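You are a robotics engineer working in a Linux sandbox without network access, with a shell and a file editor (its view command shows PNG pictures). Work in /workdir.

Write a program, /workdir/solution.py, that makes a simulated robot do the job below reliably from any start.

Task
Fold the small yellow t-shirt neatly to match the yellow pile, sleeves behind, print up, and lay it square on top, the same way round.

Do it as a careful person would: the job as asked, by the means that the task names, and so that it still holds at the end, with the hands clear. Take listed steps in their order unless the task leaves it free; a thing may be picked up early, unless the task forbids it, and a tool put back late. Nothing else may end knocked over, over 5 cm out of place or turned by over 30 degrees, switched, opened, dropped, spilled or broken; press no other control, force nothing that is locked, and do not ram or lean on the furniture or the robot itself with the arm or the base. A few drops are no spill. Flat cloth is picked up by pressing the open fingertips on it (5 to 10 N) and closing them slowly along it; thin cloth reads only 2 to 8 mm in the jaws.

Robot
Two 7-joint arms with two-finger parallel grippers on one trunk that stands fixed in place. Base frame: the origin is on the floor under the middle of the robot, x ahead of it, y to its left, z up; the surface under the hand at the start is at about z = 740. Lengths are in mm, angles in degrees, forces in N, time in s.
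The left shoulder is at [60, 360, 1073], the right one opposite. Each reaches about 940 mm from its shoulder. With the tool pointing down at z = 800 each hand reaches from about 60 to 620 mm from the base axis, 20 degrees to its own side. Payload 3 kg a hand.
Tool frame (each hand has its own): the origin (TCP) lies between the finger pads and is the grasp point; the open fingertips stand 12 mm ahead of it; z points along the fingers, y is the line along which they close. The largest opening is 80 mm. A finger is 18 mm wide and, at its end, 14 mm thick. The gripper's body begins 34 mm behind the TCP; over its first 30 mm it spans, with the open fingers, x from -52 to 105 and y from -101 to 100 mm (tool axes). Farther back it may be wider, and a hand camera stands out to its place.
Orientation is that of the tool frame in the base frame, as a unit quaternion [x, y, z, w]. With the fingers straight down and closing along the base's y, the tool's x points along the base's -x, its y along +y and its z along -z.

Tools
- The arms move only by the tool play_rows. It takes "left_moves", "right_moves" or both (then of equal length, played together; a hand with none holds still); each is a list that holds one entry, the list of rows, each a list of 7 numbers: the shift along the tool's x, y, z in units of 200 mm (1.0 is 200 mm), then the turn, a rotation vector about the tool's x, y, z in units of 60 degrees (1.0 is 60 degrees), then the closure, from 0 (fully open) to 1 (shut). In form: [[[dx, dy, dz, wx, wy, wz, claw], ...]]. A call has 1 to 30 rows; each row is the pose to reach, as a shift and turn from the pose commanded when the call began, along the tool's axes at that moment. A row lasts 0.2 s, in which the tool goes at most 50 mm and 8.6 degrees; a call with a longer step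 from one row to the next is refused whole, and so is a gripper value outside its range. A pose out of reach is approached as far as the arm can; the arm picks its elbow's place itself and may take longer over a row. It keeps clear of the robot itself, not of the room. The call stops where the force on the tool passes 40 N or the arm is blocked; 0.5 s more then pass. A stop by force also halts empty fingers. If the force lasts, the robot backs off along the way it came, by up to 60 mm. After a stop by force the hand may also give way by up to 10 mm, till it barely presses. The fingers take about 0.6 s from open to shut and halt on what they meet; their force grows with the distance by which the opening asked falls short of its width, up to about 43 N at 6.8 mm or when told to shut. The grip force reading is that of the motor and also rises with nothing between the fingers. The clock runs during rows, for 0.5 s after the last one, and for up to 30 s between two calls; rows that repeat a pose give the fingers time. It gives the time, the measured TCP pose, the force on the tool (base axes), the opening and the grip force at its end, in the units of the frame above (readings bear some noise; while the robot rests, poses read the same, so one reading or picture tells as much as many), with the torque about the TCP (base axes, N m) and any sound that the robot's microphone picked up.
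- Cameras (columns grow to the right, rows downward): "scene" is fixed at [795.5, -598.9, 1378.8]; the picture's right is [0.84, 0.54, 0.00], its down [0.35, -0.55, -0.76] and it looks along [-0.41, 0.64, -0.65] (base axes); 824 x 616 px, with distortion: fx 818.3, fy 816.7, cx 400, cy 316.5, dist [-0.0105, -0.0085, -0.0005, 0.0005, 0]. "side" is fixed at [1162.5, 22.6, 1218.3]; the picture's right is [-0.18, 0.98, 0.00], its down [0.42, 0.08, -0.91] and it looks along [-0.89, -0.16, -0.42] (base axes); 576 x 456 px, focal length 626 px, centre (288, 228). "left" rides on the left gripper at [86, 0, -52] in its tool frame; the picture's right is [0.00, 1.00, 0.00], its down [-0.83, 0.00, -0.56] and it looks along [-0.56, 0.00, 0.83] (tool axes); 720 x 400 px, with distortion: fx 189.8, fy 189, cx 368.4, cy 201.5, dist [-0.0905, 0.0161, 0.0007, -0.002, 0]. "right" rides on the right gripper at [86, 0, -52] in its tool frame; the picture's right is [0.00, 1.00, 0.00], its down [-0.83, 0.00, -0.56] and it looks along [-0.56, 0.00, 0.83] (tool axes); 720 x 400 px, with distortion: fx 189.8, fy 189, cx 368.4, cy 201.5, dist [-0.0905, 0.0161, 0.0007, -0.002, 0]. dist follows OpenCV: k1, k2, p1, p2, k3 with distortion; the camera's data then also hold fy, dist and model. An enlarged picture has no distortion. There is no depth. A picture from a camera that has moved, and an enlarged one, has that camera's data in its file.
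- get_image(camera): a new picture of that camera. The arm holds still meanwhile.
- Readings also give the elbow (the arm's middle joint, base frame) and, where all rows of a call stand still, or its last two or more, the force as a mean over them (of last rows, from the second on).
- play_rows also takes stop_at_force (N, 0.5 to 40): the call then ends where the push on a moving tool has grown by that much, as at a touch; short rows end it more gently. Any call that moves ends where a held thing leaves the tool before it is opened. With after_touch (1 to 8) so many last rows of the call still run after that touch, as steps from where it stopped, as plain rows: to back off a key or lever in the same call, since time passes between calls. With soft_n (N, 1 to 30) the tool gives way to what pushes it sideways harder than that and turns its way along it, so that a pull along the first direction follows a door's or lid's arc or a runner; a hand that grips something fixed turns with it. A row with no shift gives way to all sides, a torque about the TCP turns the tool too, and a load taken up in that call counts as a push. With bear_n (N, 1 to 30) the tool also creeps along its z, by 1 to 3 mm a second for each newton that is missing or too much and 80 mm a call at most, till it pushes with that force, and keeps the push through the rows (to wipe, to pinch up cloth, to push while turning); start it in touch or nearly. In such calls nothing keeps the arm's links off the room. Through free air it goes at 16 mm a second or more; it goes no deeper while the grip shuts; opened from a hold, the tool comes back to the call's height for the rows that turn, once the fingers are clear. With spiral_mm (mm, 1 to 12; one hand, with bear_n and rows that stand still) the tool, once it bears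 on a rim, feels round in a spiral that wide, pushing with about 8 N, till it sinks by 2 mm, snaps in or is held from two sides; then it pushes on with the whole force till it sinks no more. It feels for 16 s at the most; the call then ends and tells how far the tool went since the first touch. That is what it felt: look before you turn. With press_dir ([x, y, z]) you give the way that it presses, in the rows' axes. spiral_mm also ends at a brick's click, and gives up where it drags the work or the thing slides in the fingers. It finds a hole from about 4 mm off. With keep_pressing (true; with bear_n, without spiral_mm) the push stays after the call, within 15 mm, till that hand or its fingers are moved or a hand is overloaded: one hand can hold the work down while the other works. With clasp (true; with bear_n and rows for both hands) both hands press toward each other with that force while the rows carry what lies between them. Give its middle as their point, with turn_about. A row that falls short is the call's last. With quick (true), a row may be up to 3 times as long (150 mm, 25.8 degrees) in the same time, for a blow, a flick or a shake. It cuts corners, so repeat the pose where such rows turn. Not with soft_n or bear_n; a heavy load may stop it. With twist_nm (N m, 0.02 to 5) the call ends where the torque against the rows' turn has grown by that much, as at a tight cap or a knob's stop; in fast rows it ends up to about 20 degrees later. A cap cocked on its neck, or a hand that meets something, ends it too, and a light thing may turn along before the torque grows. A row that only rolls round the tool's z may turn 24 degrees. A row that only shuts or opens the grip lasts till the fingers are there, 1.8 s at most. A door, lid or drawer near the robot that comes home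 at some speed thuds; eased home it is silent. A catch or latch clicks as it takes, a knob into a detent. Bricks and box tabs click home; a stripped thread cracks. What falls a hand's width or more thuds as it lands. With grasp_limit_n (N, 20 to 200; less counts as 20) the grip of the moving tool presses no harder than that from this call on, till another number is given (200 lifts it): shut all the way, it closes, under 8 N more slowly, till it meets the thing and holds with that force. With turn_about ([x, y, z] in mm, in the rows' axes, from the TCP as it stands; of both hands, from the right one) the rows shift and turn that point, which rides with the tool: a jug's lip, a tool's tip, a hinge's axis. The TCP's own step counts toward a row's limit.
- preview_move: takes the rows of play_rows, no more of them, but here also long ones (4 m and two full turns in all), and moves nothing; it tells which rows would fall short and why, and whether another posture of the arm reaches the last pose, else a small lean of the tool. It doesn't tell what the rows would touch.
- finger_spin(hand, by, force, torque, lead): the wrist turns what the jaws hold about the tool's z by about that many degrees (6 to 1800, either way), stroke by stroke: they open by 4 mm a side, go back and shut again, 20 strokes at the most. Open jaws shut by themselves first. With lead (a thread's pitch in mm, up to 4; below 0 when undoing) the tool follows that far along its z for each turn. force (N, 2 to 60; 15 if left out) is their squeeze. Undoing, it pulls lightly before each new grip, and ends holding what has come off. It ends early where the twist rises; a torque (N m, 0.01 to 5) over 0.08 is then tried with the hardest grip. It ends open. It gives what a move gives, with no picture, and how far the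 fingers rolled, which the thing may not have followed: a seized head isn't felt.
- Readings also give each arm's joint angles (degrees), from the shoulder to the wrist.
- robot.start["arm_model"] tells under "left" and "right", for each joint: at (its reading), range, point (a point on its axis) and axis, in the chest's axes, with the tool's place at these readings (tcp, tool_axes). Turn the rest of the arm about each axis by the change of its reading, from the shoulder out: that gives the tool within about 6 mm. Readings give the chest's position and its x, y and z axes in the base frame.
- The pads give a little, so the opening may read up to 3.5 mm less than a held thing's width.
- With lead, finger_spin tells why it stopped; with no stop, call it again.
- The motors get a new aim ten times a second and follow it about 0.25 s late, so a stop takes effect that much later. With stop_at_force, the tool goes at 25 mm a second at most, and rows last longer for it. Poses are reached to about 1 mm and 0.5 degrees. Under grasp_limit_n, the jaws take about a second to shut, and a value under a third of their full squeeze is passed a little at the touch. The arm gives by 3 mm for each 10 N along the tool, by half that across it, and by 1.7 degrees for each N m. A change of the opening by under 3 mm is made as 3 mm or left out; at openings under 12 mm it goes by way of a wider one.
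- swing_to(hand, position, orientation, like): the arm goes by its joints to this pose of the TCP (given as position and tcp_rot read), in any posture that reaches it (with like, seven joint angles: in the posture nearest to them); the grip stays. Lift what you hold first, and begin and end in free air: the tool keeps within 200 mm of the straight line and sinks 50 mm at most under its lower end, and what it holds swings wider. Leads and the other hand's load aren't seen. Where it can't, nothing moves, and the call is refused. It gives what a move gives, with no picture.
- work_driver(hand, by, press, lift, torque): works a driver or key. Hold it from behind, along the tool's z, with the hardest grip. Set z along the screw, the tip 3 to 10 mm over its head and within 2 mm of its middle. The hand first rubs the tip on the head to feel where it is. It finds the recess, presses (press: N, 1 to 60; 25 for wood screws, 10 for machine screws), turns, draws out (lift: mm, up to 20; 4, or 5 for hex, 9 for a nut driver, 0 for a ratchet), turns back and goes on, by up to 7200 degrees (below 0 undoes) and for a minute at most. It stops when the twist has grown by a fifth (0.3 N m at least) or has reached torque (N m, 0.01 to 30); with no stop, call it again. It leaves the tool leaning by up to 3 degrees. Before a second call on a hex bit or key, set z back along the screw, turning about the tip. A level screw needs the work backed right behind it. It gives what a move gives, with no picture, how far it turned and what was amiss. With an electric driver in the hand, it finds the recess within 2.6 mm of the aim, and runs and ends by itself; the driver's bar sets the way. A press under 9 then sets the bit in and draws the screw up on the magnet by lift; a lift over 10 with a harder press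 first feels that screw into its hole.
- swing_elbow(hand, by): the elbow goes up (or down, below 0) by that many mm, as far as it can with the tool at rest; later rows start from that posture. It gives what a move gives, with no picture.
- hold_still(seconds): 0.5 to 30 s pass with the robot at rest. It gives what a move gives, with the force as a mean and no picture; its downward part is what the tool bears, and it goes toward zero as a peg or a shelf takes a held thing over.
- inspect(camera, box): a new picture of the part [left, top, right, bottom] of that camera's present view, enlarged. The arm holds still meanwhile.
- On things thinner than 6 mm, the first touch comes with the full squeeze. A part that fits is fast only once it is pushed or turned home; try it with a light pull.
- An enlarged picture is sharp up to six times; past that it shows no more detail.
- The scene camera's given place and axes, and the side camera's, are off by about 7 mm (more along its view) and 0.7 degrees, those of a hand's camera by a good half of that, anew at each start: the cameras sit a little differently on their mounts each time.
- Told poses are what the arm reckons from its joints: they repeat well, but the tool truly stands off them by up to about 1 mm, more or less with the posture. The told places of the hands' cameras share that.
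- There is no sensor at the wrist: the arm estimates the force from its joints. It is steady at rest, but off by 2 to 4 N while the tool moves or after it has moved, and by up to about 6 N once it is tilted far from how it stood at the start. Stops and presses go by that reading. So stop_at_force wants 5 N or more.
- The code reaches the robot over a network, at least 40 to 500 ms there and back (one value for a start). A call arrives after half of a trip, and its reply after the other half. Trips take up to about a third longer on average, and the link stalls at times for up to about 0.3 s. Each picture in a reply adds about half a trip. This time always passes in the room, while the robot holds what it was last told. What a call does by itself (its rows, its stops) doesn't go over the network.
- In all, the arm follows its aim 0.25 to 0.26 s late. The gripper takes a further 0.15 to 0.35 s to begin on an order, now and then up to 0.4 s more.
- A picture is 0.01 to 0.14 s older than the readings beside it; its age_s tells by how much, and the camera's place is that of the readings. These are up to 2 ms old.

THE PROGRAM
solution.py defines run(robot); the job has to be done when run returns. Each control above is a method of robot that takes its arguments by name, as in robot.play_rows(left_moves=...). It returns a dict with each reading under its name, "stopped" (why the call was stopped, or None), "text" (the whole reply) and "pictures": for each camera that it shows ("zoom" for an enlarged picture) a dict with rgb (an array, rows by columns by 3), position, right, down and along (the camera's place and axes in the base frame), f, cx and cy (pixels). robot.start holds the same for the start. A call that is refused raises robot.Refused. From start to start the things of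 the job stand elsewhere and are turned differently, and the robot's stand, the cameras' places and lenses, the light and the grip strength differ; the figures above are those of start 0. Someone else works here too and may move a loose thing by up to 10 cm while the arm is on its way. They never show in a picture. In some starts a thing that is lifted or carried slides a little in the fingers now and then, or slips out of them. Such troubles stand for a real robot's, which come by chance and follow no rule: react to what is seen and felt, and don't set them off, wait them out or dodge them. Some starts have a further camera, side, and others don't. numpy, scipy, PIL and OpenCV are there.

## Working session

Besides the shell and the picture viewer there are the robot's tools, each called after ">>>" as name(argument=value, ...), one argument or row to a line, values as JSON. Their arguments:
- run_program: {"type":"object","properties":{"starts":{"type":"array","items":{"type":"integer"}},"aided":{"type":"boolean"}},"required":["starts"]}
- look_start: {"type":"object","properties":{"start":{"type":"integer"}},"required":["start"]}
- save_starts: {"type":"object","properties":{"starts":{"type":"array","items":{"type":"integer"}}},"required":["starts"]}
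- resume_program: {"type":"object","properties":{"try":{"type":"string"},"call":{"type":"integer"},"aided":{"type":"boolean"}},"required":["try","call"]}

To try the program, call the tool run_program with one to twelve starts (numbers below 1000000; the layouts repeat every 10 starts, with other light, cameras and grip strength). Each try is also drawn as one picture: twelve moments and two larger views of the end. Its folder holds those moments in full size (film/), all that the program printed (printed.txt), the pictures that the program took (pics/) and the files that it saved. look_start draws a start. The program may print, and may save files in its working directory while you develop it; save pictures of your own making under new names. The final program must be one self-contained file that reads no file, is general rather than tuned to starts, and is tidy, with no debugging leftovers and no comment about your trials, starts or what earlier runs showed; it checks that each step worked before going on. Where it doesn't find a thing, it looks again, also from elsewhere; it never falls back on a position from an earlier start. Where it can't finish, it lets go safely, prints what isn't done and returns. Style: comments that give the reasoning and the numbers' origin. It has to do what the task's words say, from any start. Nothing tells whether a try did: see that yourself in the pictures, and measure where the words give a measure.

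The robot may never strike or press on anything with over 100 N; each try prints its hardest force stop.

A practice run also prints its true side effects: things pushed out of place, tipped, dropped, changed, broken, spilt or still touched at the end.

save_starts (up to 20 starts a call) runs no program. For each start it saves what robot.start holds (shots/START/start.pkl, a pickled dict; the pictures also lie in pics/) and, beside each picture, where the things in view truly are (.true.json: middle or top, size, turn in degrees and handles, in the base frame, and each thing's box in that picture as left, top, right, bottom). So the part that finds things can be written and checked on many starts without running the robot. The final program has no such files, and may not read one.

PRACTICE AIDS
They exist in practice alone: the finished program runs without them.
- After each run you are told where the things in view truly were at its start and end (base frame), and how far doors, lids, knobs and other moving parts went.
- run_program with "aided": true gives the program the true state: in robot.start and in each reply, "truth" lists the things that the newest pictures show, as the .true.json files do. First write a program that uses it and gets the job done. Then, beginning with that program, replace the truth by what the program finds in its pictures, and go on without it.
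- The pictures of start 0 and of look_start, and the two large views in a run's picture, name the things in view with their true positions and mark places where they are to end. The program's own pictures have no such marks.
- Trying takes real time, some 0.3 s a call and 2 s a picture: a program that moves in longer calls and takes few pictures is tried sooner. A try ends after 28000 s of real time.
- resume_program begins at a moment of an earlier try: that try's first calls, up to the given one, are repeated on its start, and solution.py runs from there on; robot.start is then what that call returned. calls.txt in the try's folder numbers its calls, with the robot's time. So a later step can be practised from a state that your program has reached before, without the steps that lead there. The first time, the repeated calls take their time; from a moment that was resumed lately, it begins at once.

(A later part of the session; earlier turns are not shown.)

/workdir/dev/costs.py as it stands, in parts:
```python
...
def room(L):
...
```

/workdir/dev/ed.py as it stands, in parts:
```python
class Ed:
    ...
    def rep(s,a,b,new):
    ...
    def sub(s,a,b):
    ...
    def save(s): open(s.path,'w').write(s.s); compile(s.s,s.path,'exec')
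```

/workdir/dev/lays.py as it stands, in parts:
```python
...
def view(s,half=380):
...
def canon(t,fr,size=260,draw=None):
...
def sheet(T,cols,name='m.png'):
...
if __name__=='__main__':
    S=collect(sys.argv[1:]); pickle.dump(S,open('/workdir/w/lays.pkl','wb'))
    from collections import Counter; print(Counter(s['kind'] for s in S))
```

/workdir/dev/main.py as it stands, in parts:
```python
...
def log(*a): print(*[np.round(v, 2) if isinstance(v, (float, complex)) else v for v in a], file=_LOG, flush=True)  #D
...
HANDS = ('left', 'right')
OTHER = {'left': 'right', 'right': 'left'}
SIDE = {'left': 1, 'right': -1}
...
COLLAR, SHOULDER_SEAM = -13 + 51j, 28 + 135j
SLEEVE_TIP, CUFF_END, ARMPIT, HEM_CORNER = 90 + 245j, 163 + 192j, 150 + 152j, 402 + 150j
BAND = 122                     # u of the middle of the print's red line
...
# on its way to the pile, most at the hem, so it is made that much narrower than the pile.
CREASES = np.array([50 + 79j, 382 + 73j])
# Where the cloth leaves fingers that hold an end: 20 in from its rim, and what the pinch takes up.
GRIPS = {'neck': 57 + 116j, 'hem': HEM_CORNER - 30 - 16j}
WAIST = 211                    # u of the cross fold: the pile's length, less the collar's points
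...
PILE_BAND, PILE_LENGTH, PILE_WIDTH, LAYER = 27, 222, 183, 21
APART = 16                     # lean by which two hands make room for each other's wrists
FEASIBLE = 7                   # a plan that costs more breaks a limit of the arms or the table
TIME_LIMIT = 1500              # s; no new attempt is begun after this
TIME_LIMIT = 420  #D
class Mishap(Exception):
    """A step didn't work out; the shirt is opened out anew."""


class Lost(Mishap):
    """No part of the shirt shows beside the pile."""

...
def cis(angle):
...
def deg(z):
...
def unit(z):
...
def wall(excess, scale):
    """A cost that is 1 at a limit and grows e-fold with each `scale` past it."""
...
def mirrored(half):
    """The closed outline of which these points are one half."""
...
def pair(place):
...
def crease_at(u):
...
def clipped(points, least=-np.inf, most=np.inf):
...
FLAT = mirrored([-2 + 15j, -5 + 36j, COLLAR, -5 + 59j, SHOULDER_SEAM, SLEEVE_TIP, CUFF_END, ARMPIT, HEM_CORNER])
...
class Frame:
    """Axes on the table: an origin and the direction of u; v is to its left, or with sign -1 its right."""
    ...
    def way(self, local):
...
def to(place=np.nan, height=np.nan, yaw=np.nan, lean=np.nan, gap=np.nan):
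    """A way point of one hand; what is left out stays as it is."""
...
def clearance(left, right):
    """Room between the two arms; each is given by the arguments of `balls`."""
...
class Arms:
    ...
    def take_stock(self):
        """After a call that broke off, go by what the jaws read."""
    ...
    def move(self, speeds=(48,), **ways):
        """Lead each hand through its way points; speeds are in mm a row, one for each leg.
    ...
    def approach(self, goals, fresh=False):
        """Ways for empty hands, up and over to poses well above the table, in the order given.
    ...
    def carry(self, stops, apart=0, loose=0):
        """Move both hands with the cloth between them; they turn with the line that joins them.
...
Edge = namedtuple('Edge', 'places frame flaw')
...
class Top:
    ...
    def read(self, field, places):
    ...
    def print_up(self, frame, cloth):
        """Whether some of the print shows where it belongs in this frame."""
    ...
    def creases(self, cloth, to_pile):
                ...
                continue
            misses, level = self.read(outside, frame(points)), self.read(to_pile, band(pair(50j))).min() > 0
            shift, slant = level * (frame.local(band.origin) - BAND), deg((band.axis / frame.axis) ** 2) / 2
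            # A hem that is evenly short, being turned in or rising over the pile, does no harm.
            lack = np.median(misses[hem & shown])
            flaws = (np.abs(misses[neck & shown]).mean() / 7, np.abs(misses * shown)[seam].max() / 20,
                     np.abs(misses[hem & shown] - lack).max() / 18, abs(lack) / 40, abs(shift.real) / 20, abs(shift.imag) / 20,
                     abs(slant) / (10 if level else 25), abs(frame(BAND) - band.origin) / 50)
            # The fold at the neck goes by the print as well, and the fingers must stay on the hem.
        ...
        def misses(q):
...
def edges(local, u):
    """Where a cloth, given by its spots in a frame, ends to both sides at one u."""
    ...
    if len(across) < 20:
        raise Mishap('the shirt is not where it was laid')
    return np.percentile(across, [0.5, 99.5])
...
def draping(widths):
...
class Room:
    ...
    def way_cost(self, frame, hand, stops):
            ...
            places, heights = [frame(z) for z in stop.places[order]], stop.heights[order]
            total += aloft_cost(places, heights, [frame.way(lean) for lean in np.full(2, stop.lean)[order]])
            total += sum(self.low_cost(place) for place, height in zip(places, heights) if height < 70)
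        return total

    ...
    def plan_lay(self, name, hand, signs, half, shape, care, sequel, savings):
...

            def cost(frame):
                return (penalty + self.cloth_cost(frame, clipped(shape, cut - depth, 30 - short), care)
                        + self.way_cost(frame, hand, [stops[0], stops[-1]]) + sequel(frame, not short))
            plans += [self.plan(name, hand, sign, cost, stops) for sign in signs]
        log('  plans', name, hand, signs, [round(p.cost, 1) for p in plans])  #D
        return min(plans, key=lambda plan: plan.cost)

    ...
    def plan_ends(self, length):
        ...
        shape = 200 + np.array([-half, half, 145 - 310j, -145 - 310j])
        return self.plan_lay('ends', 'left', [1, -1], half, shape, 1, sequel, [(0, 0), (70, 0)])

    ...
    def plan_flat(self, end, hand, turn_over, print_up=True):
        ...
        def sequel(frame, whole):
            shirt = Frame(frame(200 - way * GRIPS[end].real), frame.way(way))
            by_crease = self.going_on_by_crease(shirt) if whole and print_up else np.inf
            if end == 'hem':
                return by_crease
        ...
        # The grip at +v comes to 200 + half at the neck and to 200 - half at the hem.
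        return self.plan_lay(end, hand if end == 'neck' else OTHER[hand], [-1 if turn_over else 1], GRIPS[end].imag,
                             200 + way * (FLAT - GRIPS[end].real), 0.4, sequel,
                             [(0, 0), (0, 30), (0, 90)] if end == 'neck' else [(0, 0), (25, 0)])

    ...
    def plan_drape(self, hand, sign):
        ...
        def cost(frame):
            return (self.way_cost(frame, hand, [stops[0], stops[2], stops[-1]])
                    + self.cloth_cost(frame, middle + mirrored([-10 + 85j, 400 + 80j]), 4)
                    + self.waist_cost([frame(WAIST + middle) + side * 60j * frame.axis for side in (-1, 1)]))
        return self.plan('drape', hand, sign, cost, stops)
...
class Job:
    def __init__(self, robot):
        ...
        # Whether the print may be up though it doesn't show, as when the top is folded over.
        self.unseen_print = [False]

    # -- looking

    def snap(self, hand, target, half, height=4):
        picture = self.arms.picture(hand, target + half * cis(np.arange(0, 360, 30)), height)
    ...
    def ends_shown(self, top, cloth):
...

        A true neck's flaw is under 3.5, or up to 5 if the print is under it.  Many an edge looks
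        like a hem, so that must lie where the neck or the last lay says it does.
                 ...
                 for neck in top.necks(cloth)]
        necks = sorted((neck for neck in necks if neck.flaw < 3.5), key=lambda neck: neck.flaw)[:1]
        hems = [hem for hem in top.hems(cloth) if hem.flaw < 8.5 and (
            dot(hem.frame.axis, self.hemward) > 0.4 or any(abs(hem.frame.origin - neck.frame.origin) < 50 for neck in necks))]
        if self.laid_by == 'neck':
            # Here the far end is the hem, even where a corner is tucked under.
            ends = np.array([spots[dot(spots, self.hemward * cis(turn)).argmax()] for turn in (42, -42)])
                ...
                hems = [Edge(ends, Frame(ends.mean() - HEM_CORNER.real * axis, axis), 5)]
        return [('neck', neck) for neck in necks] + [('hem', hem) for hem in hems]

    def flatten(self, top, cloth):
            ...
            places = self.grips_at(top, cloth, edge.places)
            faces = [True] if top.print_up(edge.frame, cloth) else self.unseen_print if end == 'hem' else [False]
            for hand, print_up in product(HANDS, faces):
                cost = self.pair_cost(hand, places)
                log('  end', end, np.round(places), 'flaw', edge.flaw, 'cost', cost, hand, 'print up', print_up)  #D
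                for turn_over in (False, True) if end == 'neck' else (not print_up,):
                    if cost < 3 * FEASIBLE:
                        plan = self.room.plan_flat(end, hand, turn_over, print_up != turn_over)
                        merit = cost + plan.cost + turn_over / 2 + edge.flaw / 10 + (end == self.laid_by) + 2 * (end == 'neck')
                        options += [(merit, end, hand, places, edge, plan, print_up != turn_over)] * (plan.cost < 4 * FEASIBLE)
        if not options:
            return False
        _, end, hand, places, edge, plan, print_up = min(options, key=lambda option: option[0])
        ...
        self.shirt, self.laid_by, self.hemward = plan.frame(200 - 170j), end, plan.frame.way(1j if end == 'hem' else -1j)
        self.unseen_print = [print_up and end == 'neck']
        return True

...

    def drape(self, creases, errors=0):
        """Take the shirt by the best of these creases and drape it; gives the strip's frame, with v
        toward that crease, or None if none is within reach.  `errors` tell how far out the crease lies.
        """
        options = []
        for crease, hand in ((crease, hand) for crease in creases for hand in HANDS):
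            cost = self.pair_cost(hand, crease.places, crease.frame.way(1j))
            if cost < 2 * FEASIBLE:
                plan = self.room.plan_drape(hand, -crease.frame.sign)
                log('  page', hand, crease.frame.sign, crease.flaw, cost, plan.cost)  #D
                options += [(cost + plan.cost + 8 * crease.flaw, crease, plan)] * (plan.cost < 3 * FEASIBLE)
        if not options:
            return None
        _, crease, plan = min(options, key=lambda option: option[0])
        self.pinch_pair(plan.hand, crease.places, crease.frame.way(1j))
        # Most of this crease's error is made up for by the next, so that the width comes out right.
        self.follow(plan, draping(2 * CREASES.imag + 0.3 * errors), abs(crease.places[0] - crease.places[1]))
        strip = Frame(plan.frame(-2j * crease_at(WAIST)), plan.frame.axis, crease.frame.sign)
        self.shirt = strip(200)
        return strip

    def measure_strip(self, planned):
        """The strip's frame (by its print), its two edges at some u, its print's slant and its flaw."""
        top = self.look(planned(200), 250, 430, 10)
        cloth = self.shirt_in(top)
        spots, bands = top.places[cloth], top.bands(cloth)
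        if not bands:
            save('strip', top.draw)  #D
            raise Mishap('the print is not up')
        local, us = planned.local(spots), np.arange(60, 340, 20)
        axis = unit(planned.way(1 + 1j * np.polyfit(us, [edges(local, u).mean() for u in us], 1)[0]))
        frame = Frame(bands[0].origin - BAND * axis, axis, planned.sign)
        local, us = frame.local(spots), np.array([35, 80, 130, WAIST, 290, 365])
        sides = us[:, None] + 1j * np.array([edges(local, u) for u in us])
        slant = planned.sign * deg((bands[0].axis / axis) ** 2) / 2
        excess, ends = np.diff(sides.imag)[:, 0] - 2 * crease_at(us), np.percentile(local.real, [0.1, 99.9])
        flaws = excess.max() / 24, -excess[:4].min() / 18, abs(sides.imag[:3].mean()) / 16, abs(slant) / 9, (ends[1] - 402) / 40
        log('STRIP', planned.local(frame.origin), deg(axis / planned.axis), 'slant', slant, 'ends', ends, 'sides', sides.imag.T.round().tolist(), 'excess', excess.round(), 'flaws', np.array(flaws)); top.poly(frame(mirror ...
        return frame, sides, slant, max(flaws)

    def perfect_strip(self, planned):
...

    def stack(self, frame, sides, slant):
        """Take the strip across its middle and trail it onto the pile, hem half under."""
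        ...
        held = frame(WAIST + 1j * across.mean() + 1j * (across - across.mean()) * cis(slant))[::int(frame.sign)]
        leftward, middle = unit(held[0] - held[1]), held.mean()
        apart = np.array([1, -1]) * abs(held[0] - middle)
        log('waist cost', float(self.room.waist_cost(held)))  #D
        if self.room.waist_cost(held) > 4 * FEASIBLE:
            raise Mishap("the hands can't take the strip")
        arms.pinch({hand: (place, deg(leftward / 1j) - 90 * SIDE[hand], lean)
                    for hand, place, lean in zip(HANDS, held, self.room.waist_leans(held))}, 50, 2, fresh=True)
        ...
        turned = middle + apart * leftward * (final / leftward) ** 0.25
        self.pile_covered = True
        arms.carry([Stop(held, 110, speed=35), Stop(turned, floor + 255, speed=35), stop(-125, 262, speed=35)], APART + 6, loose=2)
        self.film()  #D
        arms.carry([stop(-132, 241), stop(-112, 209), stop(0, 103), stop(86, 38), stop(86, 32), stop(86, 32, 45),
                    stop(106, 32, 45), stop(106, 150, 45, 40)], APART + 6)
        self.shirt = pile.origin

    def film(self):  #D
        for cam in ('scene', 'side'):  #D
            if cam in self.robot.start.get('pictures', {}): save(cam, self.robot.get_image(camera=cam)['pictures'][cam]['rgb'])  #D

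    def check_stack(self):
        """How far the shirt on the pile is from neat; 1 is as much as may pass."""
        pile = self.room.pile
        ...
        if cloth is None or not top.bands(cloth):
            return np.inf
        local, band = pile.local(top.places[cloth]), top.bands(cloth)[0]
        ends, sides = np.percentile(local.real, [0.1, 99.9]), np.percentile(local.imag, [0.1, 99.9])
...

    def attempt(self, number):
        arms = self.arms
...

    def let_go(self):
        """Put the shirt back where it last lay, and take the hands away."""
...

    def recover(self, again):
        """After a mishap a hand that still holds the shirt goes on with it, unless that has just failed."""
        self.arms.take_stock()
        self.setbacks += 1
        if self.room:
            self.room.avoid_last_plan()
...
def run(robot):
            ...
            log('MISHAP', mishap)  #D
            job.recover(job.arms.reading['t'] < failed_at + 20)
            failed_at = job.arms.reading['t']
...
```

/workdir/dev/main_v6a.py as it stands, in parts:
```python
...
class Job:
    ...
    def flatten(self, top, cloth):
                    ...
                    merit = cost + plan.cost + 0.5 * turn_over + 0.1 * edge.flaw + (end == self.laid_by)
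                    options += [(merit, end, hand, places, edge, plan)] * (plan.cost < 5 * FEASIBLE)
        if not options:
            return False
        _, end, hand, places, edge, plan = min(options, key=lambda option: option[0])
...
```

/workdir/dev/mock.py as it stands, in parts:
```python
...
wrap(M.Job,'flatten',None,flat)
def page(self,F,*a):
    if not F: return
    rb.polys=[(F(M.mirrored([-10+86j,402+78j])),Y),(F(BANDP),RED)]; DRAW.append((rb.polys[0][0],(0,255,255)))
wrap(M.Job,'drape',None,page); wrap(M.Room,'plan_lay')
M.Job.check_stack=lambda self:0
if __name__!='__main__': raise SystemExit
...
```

View /workdir/w/m.png

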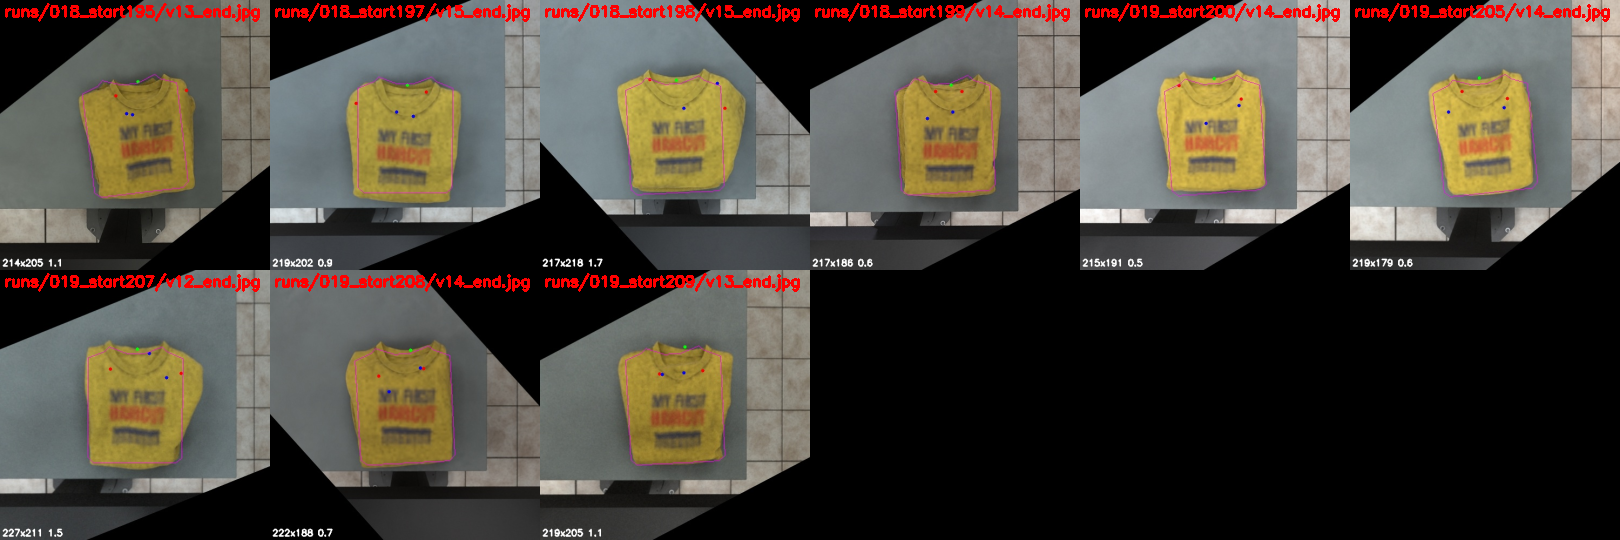

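```bash
cd /workdir; cat dev/ed.py; cat > /tmp/e.py <<'E'
from ed import Ed
e=Ed()
e.sub("CREASES = np.array([50 + 79j, 382 + 73j])","CREASES = np.array([50 + 76j, 382 + 74j])")
e.sub("GRIPS = {'neck': 57 + 116j, 'hem': HEM_CORNER - 30 - 16j}","GRIPS = {'neck': 57 + 116j, 'sleeves': 100 + 190j, 'hem': HEM_CORNER - 30 - 16j}")
# creases near the pile
e.sub("""            misses, level = self.read(outside, frame(points)), self.read(to_pile, band(pair(50j))).min() > 0
""","""            misses, level = self.read(outside, frame(points)), self.read(to_pile, band(pair(50j))).min() > 50
            # Cloth that rises onto the pile seems shifted and bent.
            give = np.interp(self.read(to_pile, frame(pair(COLLAR))).min(), [40, 70], [2.2, 1])
""")
e.sub("""            flaws = (np.abs(misses[neck & shown]).mean() / 7, np.abs(misses * shown)[seam].max() / 20,
                     np.abs(misses[hem & shown] - lack).max() / 18, abs(lack) / 40, abs(shift.real) / 20, abs(shift.imag) / 20,
                     abs(slant) / (10 if level else 25), abs(frame(BAND) - band.origin) / 50)""",
"""            flaws = (np.abs(misses[neck & shown]).mean() / 7 / give, np.abs(misses * shown)[seam].max() / 20,
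                     np.abs(misses[hem & shown] - lack).max() / 18, abs(lack) / 40, abs(shift.real) / 20 / give,
                     abs(shift.imag) / 20, abs(slant) / (10 if level else 25), abs(frame(BAND) - band.origin) / 50)""")
# way cost
e.sub("""            total += aloft_cost(places, heights, [frame.way(lean) for lean in np.full(2, stop.lean)[order]])
            total += sum(self.low_cost(place) for place, height in zip(places, heights) if height < 70)
""","""            leans = [frame.way(lean) for lean in np.full(2, stop.lean)[order]]
            total += aloft_cost(places, heights, leans)
            if heights.max() < 70:
                # Down here the way can't bend to make room for the arms.
                total += sum(map(self.low_cost, places)) + wall(5 - clearance(*zip(places, heights, leans)), 7) * 4
""")
e.sub("""            def cost(frame):
                return (penalty + self.cloth_cost(frame, clipped(shape, cut - depth, 30 - short), care)
                        + self.way_cost(frame, hand, [stops[0], stops[-1]]) + sequel(frame, not short))
""","""            def cost(frame):
                # The taut cloth between the hands would shove the pile, if it came down on it.
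                shove = self.map.read(self.for_cloth[1], [frame(z) for z in np.linspace(*stops[-1].places, 7) - 20j]).max(0)
                return (penalty + shove + self.cloth_cost(frame, clipped(shape, cut - depth, 30 - short), care)
                        + self.way_cost(frame, hand, [stops[0], stops[-1]]) + sequel(frame, not short))
""")
e.sub("sequel, [(0, 0), (70, 0)])","sequel, [(0, 0), (0, 40), (70, 0), (0, 90)])")
e.sub("""            by_crease = self.going_on_by_crease(shirt) if whole and print_up else np.inf
""","""            by_crease = self.going_on_by_crease(shirt) if whole and print_up and end != 'sleeves' else np.inf
""")
e.sub("""        return self.plan_lay(end, hand if end == 'neck' else OTHER[hand], [-1 if turn_over else 1], GRIPS[end].imag,
                             200 + way * (FLAT - GRIPS[end].real), 0.4, sequel,
                             [(0, 0), (0, 30), (0, 90)] if end == 'neck' else [(0, 0), (25, 0)])""",
"""        return self.plan_lay(end, OTHER[hand] if end == 'hem' else hand, [-1 if turn_over else 1], GRIPS[end].imag,
                             200 + way * (FLAT - GRIPS[end].real), 0.4, sequel,
                             [(0, 0), (25, 0)] if end == 'hem' else [(0, 0), (0, 30), (0, 90)])""")
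e.sub("""            return (self.way_cost(frame, hand, [stops[0], stops[2], stops[-1]])
                    + self.cloth_cost(frame, middle + mirrored([-10 + 85j, 400 + 80j]), 4)
                    + self.waist_cost([frame(WAIST + middle) + side * 60j * frame.axis for side in (-1, 1)]))""",
"""            # A strip lands up to 20 mm and 5 degrees off its plan.
            waists = [[frame(WAIST - 10 + middle + off) + side * 60j * frame.axis * cis(turn) for side in (-1, 1)]
                      for off, turn in ((15j, 5), (-15j, -5), (15j, -5), (-15j, 5))]
            return (self.way_cost(frame, hand, [stops[0], stops[2], stops[-1]]) + sum(map(self.waist_cost, waists)) / 4
                    + self.cloth_cost(frame, middle + mirrored([-10 + 85j, 400 + 80j]), 4))""")
e.sub("""        self.unseen_print = [False]

    # -- looking""","""        self.unseen_print = [False]
        # The frame in which the shirt lies as a strip, if it does.
        self.strip = None

    # -- looking""")
e.sub("A true neck's flaw is under 3.5, or up to 5 if the print is under it.","A true neck's flaw is under 3, or up to 4.5 if the print is under it.")
e.sub("if neck.flaw < 3.5)","if neck.flaw < 3.1)")
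e.sub("        if self.laid_by == 'neck':\n","        if self.laid_by in ('neck', 'sleeves'):\n")
e.sub("""        return [('neck', neck) for neck in necks] + [('hem', hem) for hem in hems]
""","""        ends = [('hem', hem) for hem in hems]
        for neck in necks:
            # A shirt that lies folded this short has a hem corner on or under a shoulder.
            if self.laid_by == 'ends' and neck.frame.local(spots).real.max() < 352:
                ends += [('sleeves', neck._replace(places=np.array(
                    [spots[np.abs(spots - neck.frame(z)).argmin()] for z in pair(68 + 212j)])))]
            else:
                ends += [('neck', neck)]
        return ends
""")
e.sub("""            faces = [True] if top.print_up(edge.frame, cloth) else self.unseen_print if end == 'hem' else [False]
""","""            faces = [True] if top.print_up(edge.frame, cloth) else self.unseen_print[end != 'hem' and self.laid_by == 'ends':]
""")
e.sub("for turn_over in (False, True) if end == 'neck' else (not print_up,):","for turn_over in (not print_up,) if end == 'hem' else (False, True):")
e.sub("+ (end == self.laid_by) + 2 * (end == 'neck')","+ (end == self.laid_by) + 2 * (end != 'hem')")
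e.sub("* (plan.cost < 4 * FEASIBLE)\n        if not options:\n            return False","* (plan.cost < 5 * FEASIBLE)\n        if not options:\n            return False")
e.sub("""        self.unseen_print = [print_up and end == 'neck']
""","""        self.unseen_print = [print_up and (end == 'sleeves' or plan.stops[-1].places[0].imag < 0)]
""")
e.rep("    def drape(self, creases, errors=0):","    def stack(self, frame, sides, slant):",'''    def drape(self, creases, errors=0):
        """Take the shirt by the best of these creases and drape it; False if none is within reach.

        `errors` tell how far out the crease lies.  The strip's frame has v toward that crease.
        """
        options = []
        for crease, hand in product(creases, HANDS):
            cost = self.pair_cost(hand, crease.places, crease.frame.way(1j))
            if cost < 2 * FEASIBLE:
                plan = self.room.plan_drape(hand, -crease.frame.sign)
                log('  page', hand, crease.frame.sign, crease.flaw, cost, plan.cost)  #D
                options += [(cost + plan.cost + 8 * crease.flaw, crease, plan)] * (plan.cost < 3.5 * FEASIBLE)
        if not options:
            return False
        _, crease, plan = min(options, key=lambda option: option[0])
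        self.pinch_pair(plan.hand, crease.places, crease.frame.way(1j))
        self.strip = None
        # Most of this crease's error is made up for by the next, so that the width comes out right.
        self.follow(plan, draping(2 * CREASES.imag + 0.3 * errors), abs(crease.places[0] - crease.places[1]))
        self.strip = Frame(plan.frame(-2j * crease_at(WAIST)), plan.frame.axis, crease.frame.sign)
        self.shirt, self.laid_by, self.hemward, self.setbacks, self.unseen_print = self.strip(200), None, 0, 0, [False]
        return True

    def measure_strip(self):
        """The strip's frame (by its print), its two edges at some u, where to take it, and its flaw."""
        planned = self.strip
        top = self.look(planned(200), 250, 430, 10)
        cloth = self.shirt_in(top)
        spots, bands = top.places[cloth], top.bands(cloth)
        if not bands:
            save('strip', top.draw)  #D
            raise Lost('the print is not up')
        local, us = planned.local(spots), np.arange(60, 340, 20)
        axis = unit(planned.way(1 + 1j * np.polyfit(us, [edges(local, u).mean() for u in us], 1)[0]))
        frame = Frame(bands[0].origin - BAND * axis, axis, planned.sign)
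        local, us = frame.local(spots), np.array([35, 80, 130, WAIST, 290, 365])
        sides = us[:, None] + 1j * np.array([edges(local, u) for u in us])
        slant = planned.sign * deg((bands[0].axis / axis) ** 2) / 2
        # It is held along the lettering, so that a sheared strip hangs square, and 18 in from its edges.
        across = sides[3].imag + [18, -18]
        waist = frame(WAIST + 1j * across.mean() + 1j * (across - across.mean()) * cis(slant))[::int(frame.sign)]
        excess, ends = np.diff(sides.imag)[:, 0] - 2 * crease_at(us), np.percentile(local.real, [0.1, 99.9])
        flaws = (excess.max() / 26, -excess[:4].min() / 16, abs(sides.imag[:3].mean()) / 16, abs(slant) / 9,
                 (ends[1] - 402) / 40, min(self.room.waist_cost(waist) / FEASIBLE / 1.5, 1.4))
        log('STRIP', planned.local(frame.origin), deg(axis / planned.axis), 'slant', slant, 'ends', ends, 'sides', sides.imag.T.round().tolist(), 'excess', excess.round(), 'flaws', np.array(flaws)); top.poly(frame(mirrored([-13 + 76j, 402 + 74j]))); top.text(str(excess.round())); save('strip', top.draw)  #D
        return frame, sides, waist, max(flaws)

    def perfect_strip(self):
        """While the strip is faulty or can't be taken where it lies, keep its better crease and
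        make the other anew.  Gives the places at which to take it.
        """
        frame, sides, waist, flaw = self.measure_strip()
        for lenience in (1, 1.2):
            if flaw < lenience and self.setbacks < 2:
                break
            distances = np.abs(sides.imag)
            for side in np.abs(distances - crease_at(sides.real)).mean(0).argsort():
                turned = Frame(frame.origin, frame.axis, frame.sign * (1 if side else -1))
                errors = np.interp(CREASES.real, sides.real[:, 0], distances[:, side]) - CREASES.imag
                log('REDO', side, errors)  #D
                if np.abs(errors).max() < 22 and self.drape([Edge(turned(CREASES + 1j * (errors - 6)), turned, 0)], errors):
                    frame, sides, waist, flaw = self.measure_strip()
                    break
        if flaw > 1.5 or self.setbacks > 1:
            raise Lost("the sides don't fold evenly")
        return waist

''')
e.rep("    def stack(self, frame, sides, slant):","        leftward, middle = unit",'''    def stack(self, held):
        """Take the strip across its middle and trail it onto the pile, hem half under."""
        arms, pile, floor = self.arms, self.room.pile, self.room.pile_height
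''')
e.sub("""        if self.room.waist_cost(held) > 4 * FEASIBLE:
            raise Mishap("the hands can't take the strip")
""","")
e.sub("        self.pile_covered = True\n        arms.carry(","        self.strip, self.pile_covered = None, True\n        arms.carry(")
e.sub("""    def film(self):  #D""",'''    def pat(self, sides):
        """Push the shoulders, which spread while they hang, in from both sides until they are flush."""
        arms, pile = self.arms, self.room.pile
        # The fingertips stand 14 below the TCP and 13 farther in; they pass just above the pile.
        height, outside = self.room.pile_height + 15, np.maximum(np.abs(sides) + 28, 125)

        def ways(*points):
            return {hand: [to(pile(-55 - 1j * SIDE[hand] * np.full(2, v)[k]), level, deg(-pile.axis) - 90 * SIDE[hand],
                              1j * SIDE[hand] * pile.axis * APART, 36) for v, level in points]
                    for k, hand in enumerate(HANDS)}
        arms.move(**arms.approach({hand: way[0] for hand, way in ways((outside, 150)).items()}, fresh=True))
        arms.move((25, 8, 14, 40), **ways((outside, height), (PILE_WIDTH / 2 + 5, height), (outside, height), (outside, 150)))

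    def film(self):  #D''')
e.sub('''        """How far the shirt on the pile is from neat; 1 is as much as may pass."""''','''        """How far the shirt on the pile is from neat (1 is as much as may pass), and where its sides are."""''')
e.sub("            return np.inf\n        local, band = pile.local","            return np.inf, None\n        local, band = pile.local")
e.sub("""self.film()  #D
        return max(flaws)
""","""self.film()  #D
        return max(flaws), sides

    def square_up(self):
        \"\"\"Whether the shirt lies neatly on the pile, at need after a pat.\"\"\"
        flaw, sides = self.check_stack()
        if flaw < 2.5 and np.abs(sides).max() > PILE_WIDTH / 2 + 9:
            self.pat(sides)
            flaw, _ = self.check_stack()
        return flaw < 1
""")
e.rep("    def attempt(self, number):","    def let_go(self):",'''    def go_on(self):
        """Look at the shirt, and take the next step toward a strip."""
        top = self.look(self.shirt, 320, 520)
        try:
            cloth = self.shirt_in(top)
        except Lost:
            if not self.pile_covered or abs(self.shirt - self.room.pile.origin) > 250:
                raise
            return self.take_from_pile()
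        # The longer it takes, the less exacting is the choice.
        lenience = 1 + self.arms.reading['t'] / 2000
        creases = [crease for crease in top.creases(cloth, self.to_pile(top)) if crease.flaw < lenience]
        if creases: save('crease', top.draw)  #D
        if self.setbacks > 6 or not self.drape(creases):
            self.setbacks += 1
            if self.setbacks > 5 or not self.flatten(top, cloth):
                self.take_corner(top, cloth)

    def attempt(self, number):
        arms = self.arms
        if not arms.holding:
            self.survey((0, 120j, -120j, -100)[number % 4])
            if number == 0:
                self.take_heap()
        while arms.reading['t'] < TIME_LIMIT or self.strip:
            if arms.holding:
                self.strip = None
                self.lay_by_ends(self.take_ends())
            elif not self.strip:
                self.go_on()
            else:
                waist = self.perfect_strip()
                self.room.put_pile(self.find_pile(self.room.pile.origin, self.room.pile_height))
                self.stack(waist)
                if self.square_up():
                    return True
                if arms.reading['t'] < TIME_LIMIT:
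                    self.take_from_pile()
        return False

''')
e.sub("""    def recover(self, again):
        \"\"\"After a mishap a hand that still holds the shirt goes on with it, unless that has just failed.\"\"\"
        self.arms.take_stock()
        self.setbacks += 1
""","""    def recover(self, again, lost=False):
        \"\"\"After a mishap a hand that still holds the shirt goes on with it, unless that has just failed.\"\"\"
        self.arms.take_stock()
        self.setbacks += 1
        if lost or self.setbacks > 3 or self.arms.holding:
            self.strip = None
""")
e.sub("job.recover(job.arms.reading['t'] < failed_at + 20)","job.recover(job.arms.reading['t'] < failed_at + 20, isinstance(mishap, Lost))")
e.sub('''    """No part of the shirt shows beside the pile."""''','''    """The shirt doesn't lie where or how it was meant to."""''')
e.sub("        raise Mishap('the shirt is not where it was laid')","        raise Lost('the shirt is not where it was laid')")
e.sub('''    """A step didn't work out; the shirt is opened out anew."""''','''    """A step didn't work out; the job goes on from a fresh look."""''')
e.save()
E
PYTHONPATH=/workdir/dev python3 /tmp/e.py && python3 - <<'E'
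import re
s=open('/workdir/dev/mock.py').read()
s=s.replace("""def page(self,F,*a):
    if not F: return
""","""def page(self,F,*a):
    if not F: return
    F=self.strip
""").replace("M.Job.check_stack=lambda self:0","M.Job.check_stack=lambda self:(0,np.array([-110,105]))").replace("M.mirrored([-10+86j,402+78j])","M.mirrored([-10+78j,402+78j])")
open('/workdir/dev/mock.py','w').write(s)
E
cat dev/mockall.sh; cat dev/costs2.py
```

```text
class Ed:
    def __init__(s,path='/workdir/dev/main.py'): s.path=path; s.s=open(path).read()
    def rep(s,a,b,new):
        assert s.s.count(a)==1,(s.s.count(a),a)
        i=s.s.index(a); j=s.s.index(b,i+1) if b else len(s.s); s.s=s.s[:i]+new+s.s[j:]
    def sub(s,a,b):
        assert s.s.count(a)==1,(s.s.count(a),a); s.s=s.s.replace(a,b)
    def save(s): open(s.path,'w').write(s.s); compile(s.s,s.path,'exec')
for s in "$@"; do for fc in "0 1" "1 -1" "1 0"; do
python3 dev/mock.py $s $fc 2>&1 | tail -2 | tr '\n' ' ' | sed 's/The shirt lies folded on the pile./OK/' | cut -c1-150; echo -n " [$fc] "; grep -E "^(lay|waist|MISHAP|REDO)|REACH|room -" w/mock$s/log.txt | awk '/^lay/{printf "%s %s %s %s v%s s%s; ", $2,$3,substr($4,1,1),$7,$10,$12; next} {printf "%s; ", $0}' | cut -c1-330; done; done
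import sys; sys.path.insert(0,'/workdir/dev')
from costs import *
out=[]
for L in map(int,sys.argv[1:]):
    R=room(L); base=canvas(R); m=R.map
    def show(t): im=cv2.resize(m.draw[100:275,80:260,::-1],None,fx=2.2,fy=2.2); cv2.putText(im,t,(3,16),0,.6,(0,0,255),2); out.append(im); m.draw=base.copy()
    for end,hand,turn,up in [('hem','left',False,True),('hem','right',False,True),('neck','left',False,True),('neck','right',False,True)]:
        d=R.plan_flat(end,hand,turn,up); F=d.frame; way=1j if end=='hem' else -1j
        sh=Frame(F(200-way*GRIPS[end].real),F.way(way))
        m.poly(sh(FLAT),(0,255,255))
        print(L,end,hand,"%.1f"%d.cost,[round(float(R.way_cost(F,d.hand,[s])),1) for s in d.stops],"cloth %.1f"%R.cloth_cost(sh,FLAT,.4),"next %.1f"%(R.going_on_by_crease(sh) if end=="hem" else R.going_on_by_hem(sh,up)))
        for s,c in zip([d.stops[0],d.stops[-1]],[(255,0,0),(255,0,255)]): [m.mark(z,c,2) for z in F(s.places)]
        show('%d %s %s %.1f'%(L,end,hand,d.cost))
cv2.imwrite('m.png',np.vstack([np.hstack(out[i:i+4]) for i in range(0,len(out),4)]))
```

```bash
cd /workdir; python3 dev/costs2.py 3 6; (bash dev/mockall.sh 40 41 42 43 44 > /tmp/m1.txt 2>&1 &) ; bash dev/mockall.sh 45 46 47 48 49 > /tmp/m2.txt 2>&1; sleep 20; cat /tmp/m1.txt /tmp/m2.txt | cut -c1-420
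```

```text
3 hem left 20.5 [1.2, 1.2, 2.0, 3.3] cloth 6.6 next 8.6
3 hem right 31.7 [0.2, 0.2, 1164.4, 19.2] cloth 3.6 next 8.0
3 neck left 8.8 [0.3, 0.3, 1.4, 2.6] cloth 2.2 next 0.8
3 neck right 16.4 [0.2, 0.2, 2.3, 1.5] cloth 7.3 next 17409.2
6 hem left 10.7 [0.8, 0.9, 0.9, 1.1] cloth 5.3 next 3.6
6 hem right 28.9 [6.8, 3.1, 344.5, 14.2] cloth 4.4 next 2.2
6 neck left 9.8 [0.2, 0.2, 0.1, 1.6] cloth 5.8 next 1.7
6 neck right 13.6 [0.2, 0.2, 2.8, 2.0] cloth 3.2 next 144.0
OK 40 cpu 17.1 robot 169 
 [0 1] ends 1.43 l -1 v-340.0 s0.0; neck 1.88 l -1 v-375.0 s0.0; hem 1.23 l 1 v-415.0 s0.0; drape 1.33 r -1 v-259.0 s-208.0; waist cost 0.77; 
OK 40 cpu 19.1 robot 177 
 [1 -1] ends 1.43 l -1 v-340.0 s0.0; neck 3.61 l 1 v-375.0 s0.0; hem 3.47 r 1 v-415.0 s0.0; drape 2.5 l -1 v-259.0 s-208.0; waist cost 1.33; 
OK 40 cpu 10.2 robot 149 
 [1 0] ends 1.43 l -1 v-340.0 s0.0; hem 1.23 l 1 v-415.0 s0.0; drape 1.33 r -1 v-259.0 s-208.0; waist cost 0.77; 
OK 41 cpu 15.5 robot 176 
 [0 1] ends 2.04 l -1 v-340.0 s0.0; neck 2.73 l -1 v-375.0 s0.0; hem 4.09 l 1 v-415.0 s0.0; drape 3.22 r -1 v-259.0 s-208.0; waist cost 1.93; 
Not done: the shirt is not folded and on the pile. 41 cpu 32.3 robot 437 
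 [1 -1] ends 2.04 l -1 v-340.0 s0.0; neck 7.34 l 1 v-375.0 s0.0; hem 8.5 r 1 v-415.0 s0.0; hem 8.5 r 1 v-415.0 s0.0; hem 8.5 r 1 v-415.0 s0.0; hem 8.5 r 1 v-415.0 s0.0; ends 2.05 l -1 v-340.0 s0.0; neck 7.34 l 1 v-375.0 s0.0; hem 8.5 r 1 v-415.0 s0.0; hem 8.5 r 1 v-415.0 s0.0; hem 8.5 r 1 v-415.0 s0.0; hem 8.5 r 1 v-415.0 s0.0; ends 2.0
OK 41 cpu 10.1 robot 153 
 [1 0] ends 2.04 l -1 v-340.0 s0.0; hem 4.09 l 1 v-415.0 s0.0; drape 3.22 r -1 v-259.0 s-208.0; waist cost 1.93; 
OK 42 cpu 18.7 robot 178 
 [0 1] ends 1.98 l -1 v-340.0 s0.0; neck 3.43 l -1 v-315.0 s-30.0; hem 4.29 l 1 v-415.0 s0.0; drape 3.07 r 1 v-259.0 s-208.0; waist cost 2.44; 
OK 42 cpu 19.6 robot 185 
 [1 -1] ends 1.98 l -1 v-340.0 s0.0; neck 8.49 l 1 v-375.0 s0.0; hem 9.56 r 1 v-415.0 s0.0; drape 3.07 r 1 v-259.0 s-208.0; waist cost 2.44; 
OK 42 cpu 10.0 robot 156 
 [1 0] ends 1.98 l -1 v-340.0 s0.0; hem 4.29 l 1 v-415.0 s0.0; drape 3.07 r 1 v-259.0 s-208.0; waist cost 2.44; 
Not done: the shirt is not folded and on the pile. 43 cpu 54.0 robot 442 
 [0 1] ends 5.87 l -1 v-280.0 s-90.0; neck 19.02 l -1 v-375.0 s0.0;    room -36.78 27 36;    room -15.47 51 52;    room -117.88 23 52; MISHAP the arms would meet; ends 5.91 l -1 v-280.0 s-90.0; neck 19.02 l -1 v-375.0 s0.0; ends 5.91 l -1 v-280.0 s-90.0; neck 19.02 l -1 v-375.0 s0.0; ends 5.91 l -1 v-280.0 s-90.0; neck 19.02 l -1 v-375
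OK 43 cpu 18.5 robot 184 
 [1 -1] ends 5.87 l -1 v-280.0 s-90.0; neck 8.45 l 1 v-315.0 s-30.0; hem 18.79 r 1 v-390.0 s0.0; drape 10.33 r 1 v-259.0 s-208.0; waist cost 4.42; 
Not done: the shirt is not folded and on the pile. 43 cpu 70.6 robot 442 
 [1 0] ends 5.87 l -1 v-280.0 s-90.0; hem 18.78 l -1 v-390.0 s0.0; hem 28.96 r -1 v-415.0 s0.0;    room -8.59 40 41; MISHAP the arms would meet; ends 5.87 l -1 v-280.0 s-90.0; hem 18.78 l -1 v-390.0 s0.0; hem 30.21 r -1 v-415.0 s0.0;    room -5.67 40 41; MISHAP the arms would meet; ends 5.87 l -1 v-280.0 s-90.0; hem 18.78 l -1 v-390.0 
OK 45 cpu 17.6 robot 175 
 [0 1] ends 1.51 l -1 v-340.0 s0.0; neck 2.22 l -1 v-375.0 s0.0; hem 4.57 l 1 v-415.0 s0.0; drape 1.87 r 1 v-259.0 s-208.0; waist cost 1.34; 
OK 45 cpu 19.3 robot 184 
 [1 -1] ends 1.51 l -1 v-340.0 s0.0; neck 4.64 l 1 v-375.0 s0.0; hem 7.22 r 1 v-390.0 s0.0; drape 1.87 r 1 v-259.0 s-208.0; waist cost 1.34; 
OK 45 cpu 10.2 robot 154 
 [1 0] ends 1.51 l -1 v-340.0 s0.0; hem 4.57 l 1 v-415.0 s0.0; drape 1.87 r 1 v-259.0 s-208.0; waist cost 1.34; 
Not done: the shirt is not folded and on the pile. 46 cpu 43.3 robot 432 
 [0 1] ends 3.7 l -1 v-280.0 s-90.0; neck 16.23 l -1 v-375.0 s0.0; ends 3.7 l -1 v-280.0 s-90.0; neck 16.23 l -1 v-375.0 s0.0; ends 3.7 l -1 v-280.0 s-90.0; neck 16.23 l -1 v-375.0 s0.0; ends 3.7 l -1 v-280.0 s-90.0; neck 16.23 l -1 v-375.0 s0.0; ends 3.7 l -1 v-280.0 s-90.0; neck 16.23 l -1 v-375.0 s0.0; ends 3.7 l -1 v-280.0 s-90.0; 
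OK 46 cpu 18.6 robot 173 
 [1 -1] ends 3.7 l -1 v-280.0 s-90.0; neck 8.85 l -1 v-315.0 s-90.0; hem 10.62 l -1 v-415.0 s0.0; drape 4.81 r 1 v-259.0 s-208.0; waist cost 2.73; 
OK 46 cpu 14.2 robot 178 
 [1 0] ends 3.7 l -1 v-280.0 s-90.0; hem 10.62 l -1 v-415.0 s0.0; hem 31.06 r -1 v-390.0 s0.0; drape 4.81 r 1 v-259.0 s-208.0; waist cost 2.73; 
OK 47 cpu 17.9 robot 188 
 [0 1] ends 1.37 l 1 v-340.0 s0.0; neck 3.69 r -1 v-375.0 s0.0; hem 2.66 r 1 v-415.0 s0.0; drape 1.86 l -1 v-259.0 s-208.0; waist cost 1.02; 
OK 47 cpu 20.8 robot 191 
 [1 -1] ends 1.37 l 1 v-340.0 s0.0; neck 3.19 l 1 v-375.0 s0.0; hem 2.66 r 1 v-415.0 s0.0; drape 1.86 l -1 v-259.0 s-208.0; waist cost 1.02; 
OK 47 cpu 16.7 robot 189 
 [1 0] ends 1.37 l 1 v-340.0 s0.0; hem 0.53 r -1 v-415.0 s0.0; hem 2.66 l -1 v-415.0 s0.0; drape 1.86 l -1 v-259.0 s-208.0; waist cost 1.02; 
OK 48 cpu 20.9 robot 180 
 [0 1] ends 1.52 l -1 v-340.0 s0.0; neck 3.4 l -1 v-315.0 s-30.0; hem 4.28 l 1 v-415.0 s0.0; drape 2.7 r 1 v-259.0 s-208.0; waist cost 2.64; 
OK 48 cpu 27.1 robot 246 
 [1 -1] ends 1.52 l -1 v-340.0 s0.0; neck 10.29 l 1 v-375.0 s0.0; hem 11.29 r 1 v-415.0 s0.0; hem 4.28 r -1 v-415.0 s0.0; hem 11.09 l -1 v-415.0 s0.0; drape 2.7 r 1 v-259.0 s-208.0; waist cost 2.64; 
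OK 48 cpu 7.9 robot 156 
 [1 0] ends 1.52 l -1 v-340.0 s0.0; hem 4.28 l 1 v-415.0 s0.0; drape 2.7 r 1 v-259.0 s-208.0; waist cost 2.64; 
OK 49 cpu 11.7 robot 169 
 [0 1] ends 1.05 l -1 v-340.0 s0.0; neck 1.65 l -1 v-375.0 s0.0; hem 0.91 l 1 v-415.0 s0.0; drape 1.14 r -1 v-259.0 s-208.0; waist cost 0.77; 
OK 49 cpu 18.9 robot 175 
 [1 -1] ends 1.05 l -1 v-340.0 s0.0; neck 3.1 l 1 v-375.0 s0.0; hem 2.87 r 1 v-415.0 s0.0; drape 2.18 l -1 v-259.0 s-208.0; waist cost 1.19; 
OK 49 cpu 10.0 robot 149 
 [1 0] ends 1.05 l -1 v-340.0 s0.0; hem 0.91 l 1 v-415.0 s0.0; drape 1.14 r -1 v-259.0 s-208.0; waist cost 0.77; 
```

View /workdir/w/m.png

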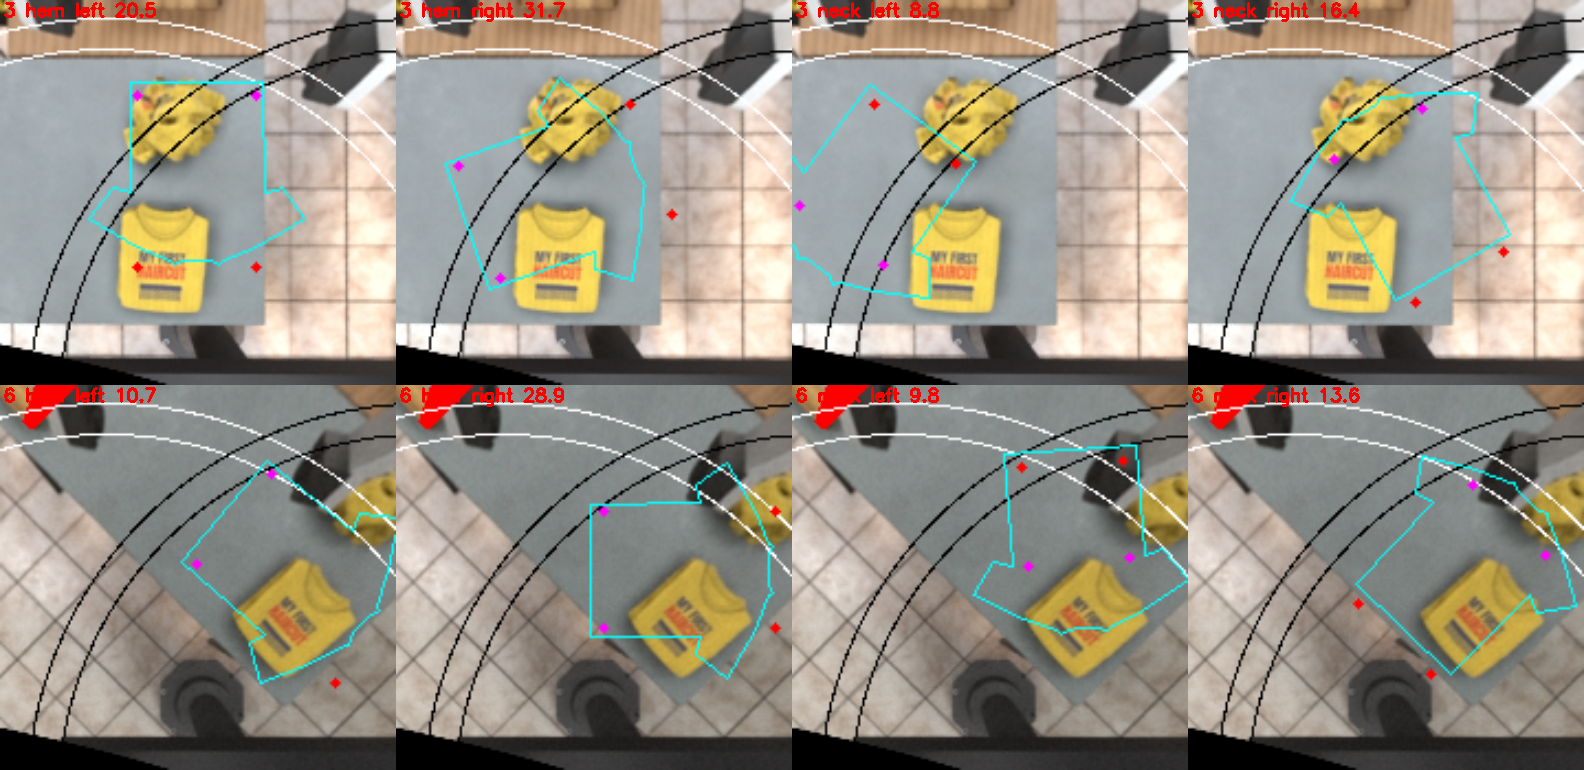

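```bash
cd /workdir; cat > /tmp/n.py <<'E'
import sys; sys.path.insert(0,'/workdir/dev')
from lays import *
S=pickle.load(open('/workdir/w/lays.pkl','rb')); T=[]
for s in S:
    if s['kind'] not in ('neck','hem') or s['sign']>0 or s['end']<0: continue
    try: t,c,fr,j=view(s)
    except Exception as e: continue
    cr=t.creases(c,j.to_pile(t)); f=min([x.flaw for x in cr]+[9])
    im=canon(t,fr,200); cv2.putText(im,'%s %s %.1f'%(s['name'],s['kind'],f),(3,14),0,.45,(255,255,255),1); T.append((s['kind'],im))
T.sort(key=lambda x:x[0]); print(len(T)); sheet([x[1] for x in T][:48],8)
E
python3 /tmp/n.py
```

```text
25
```

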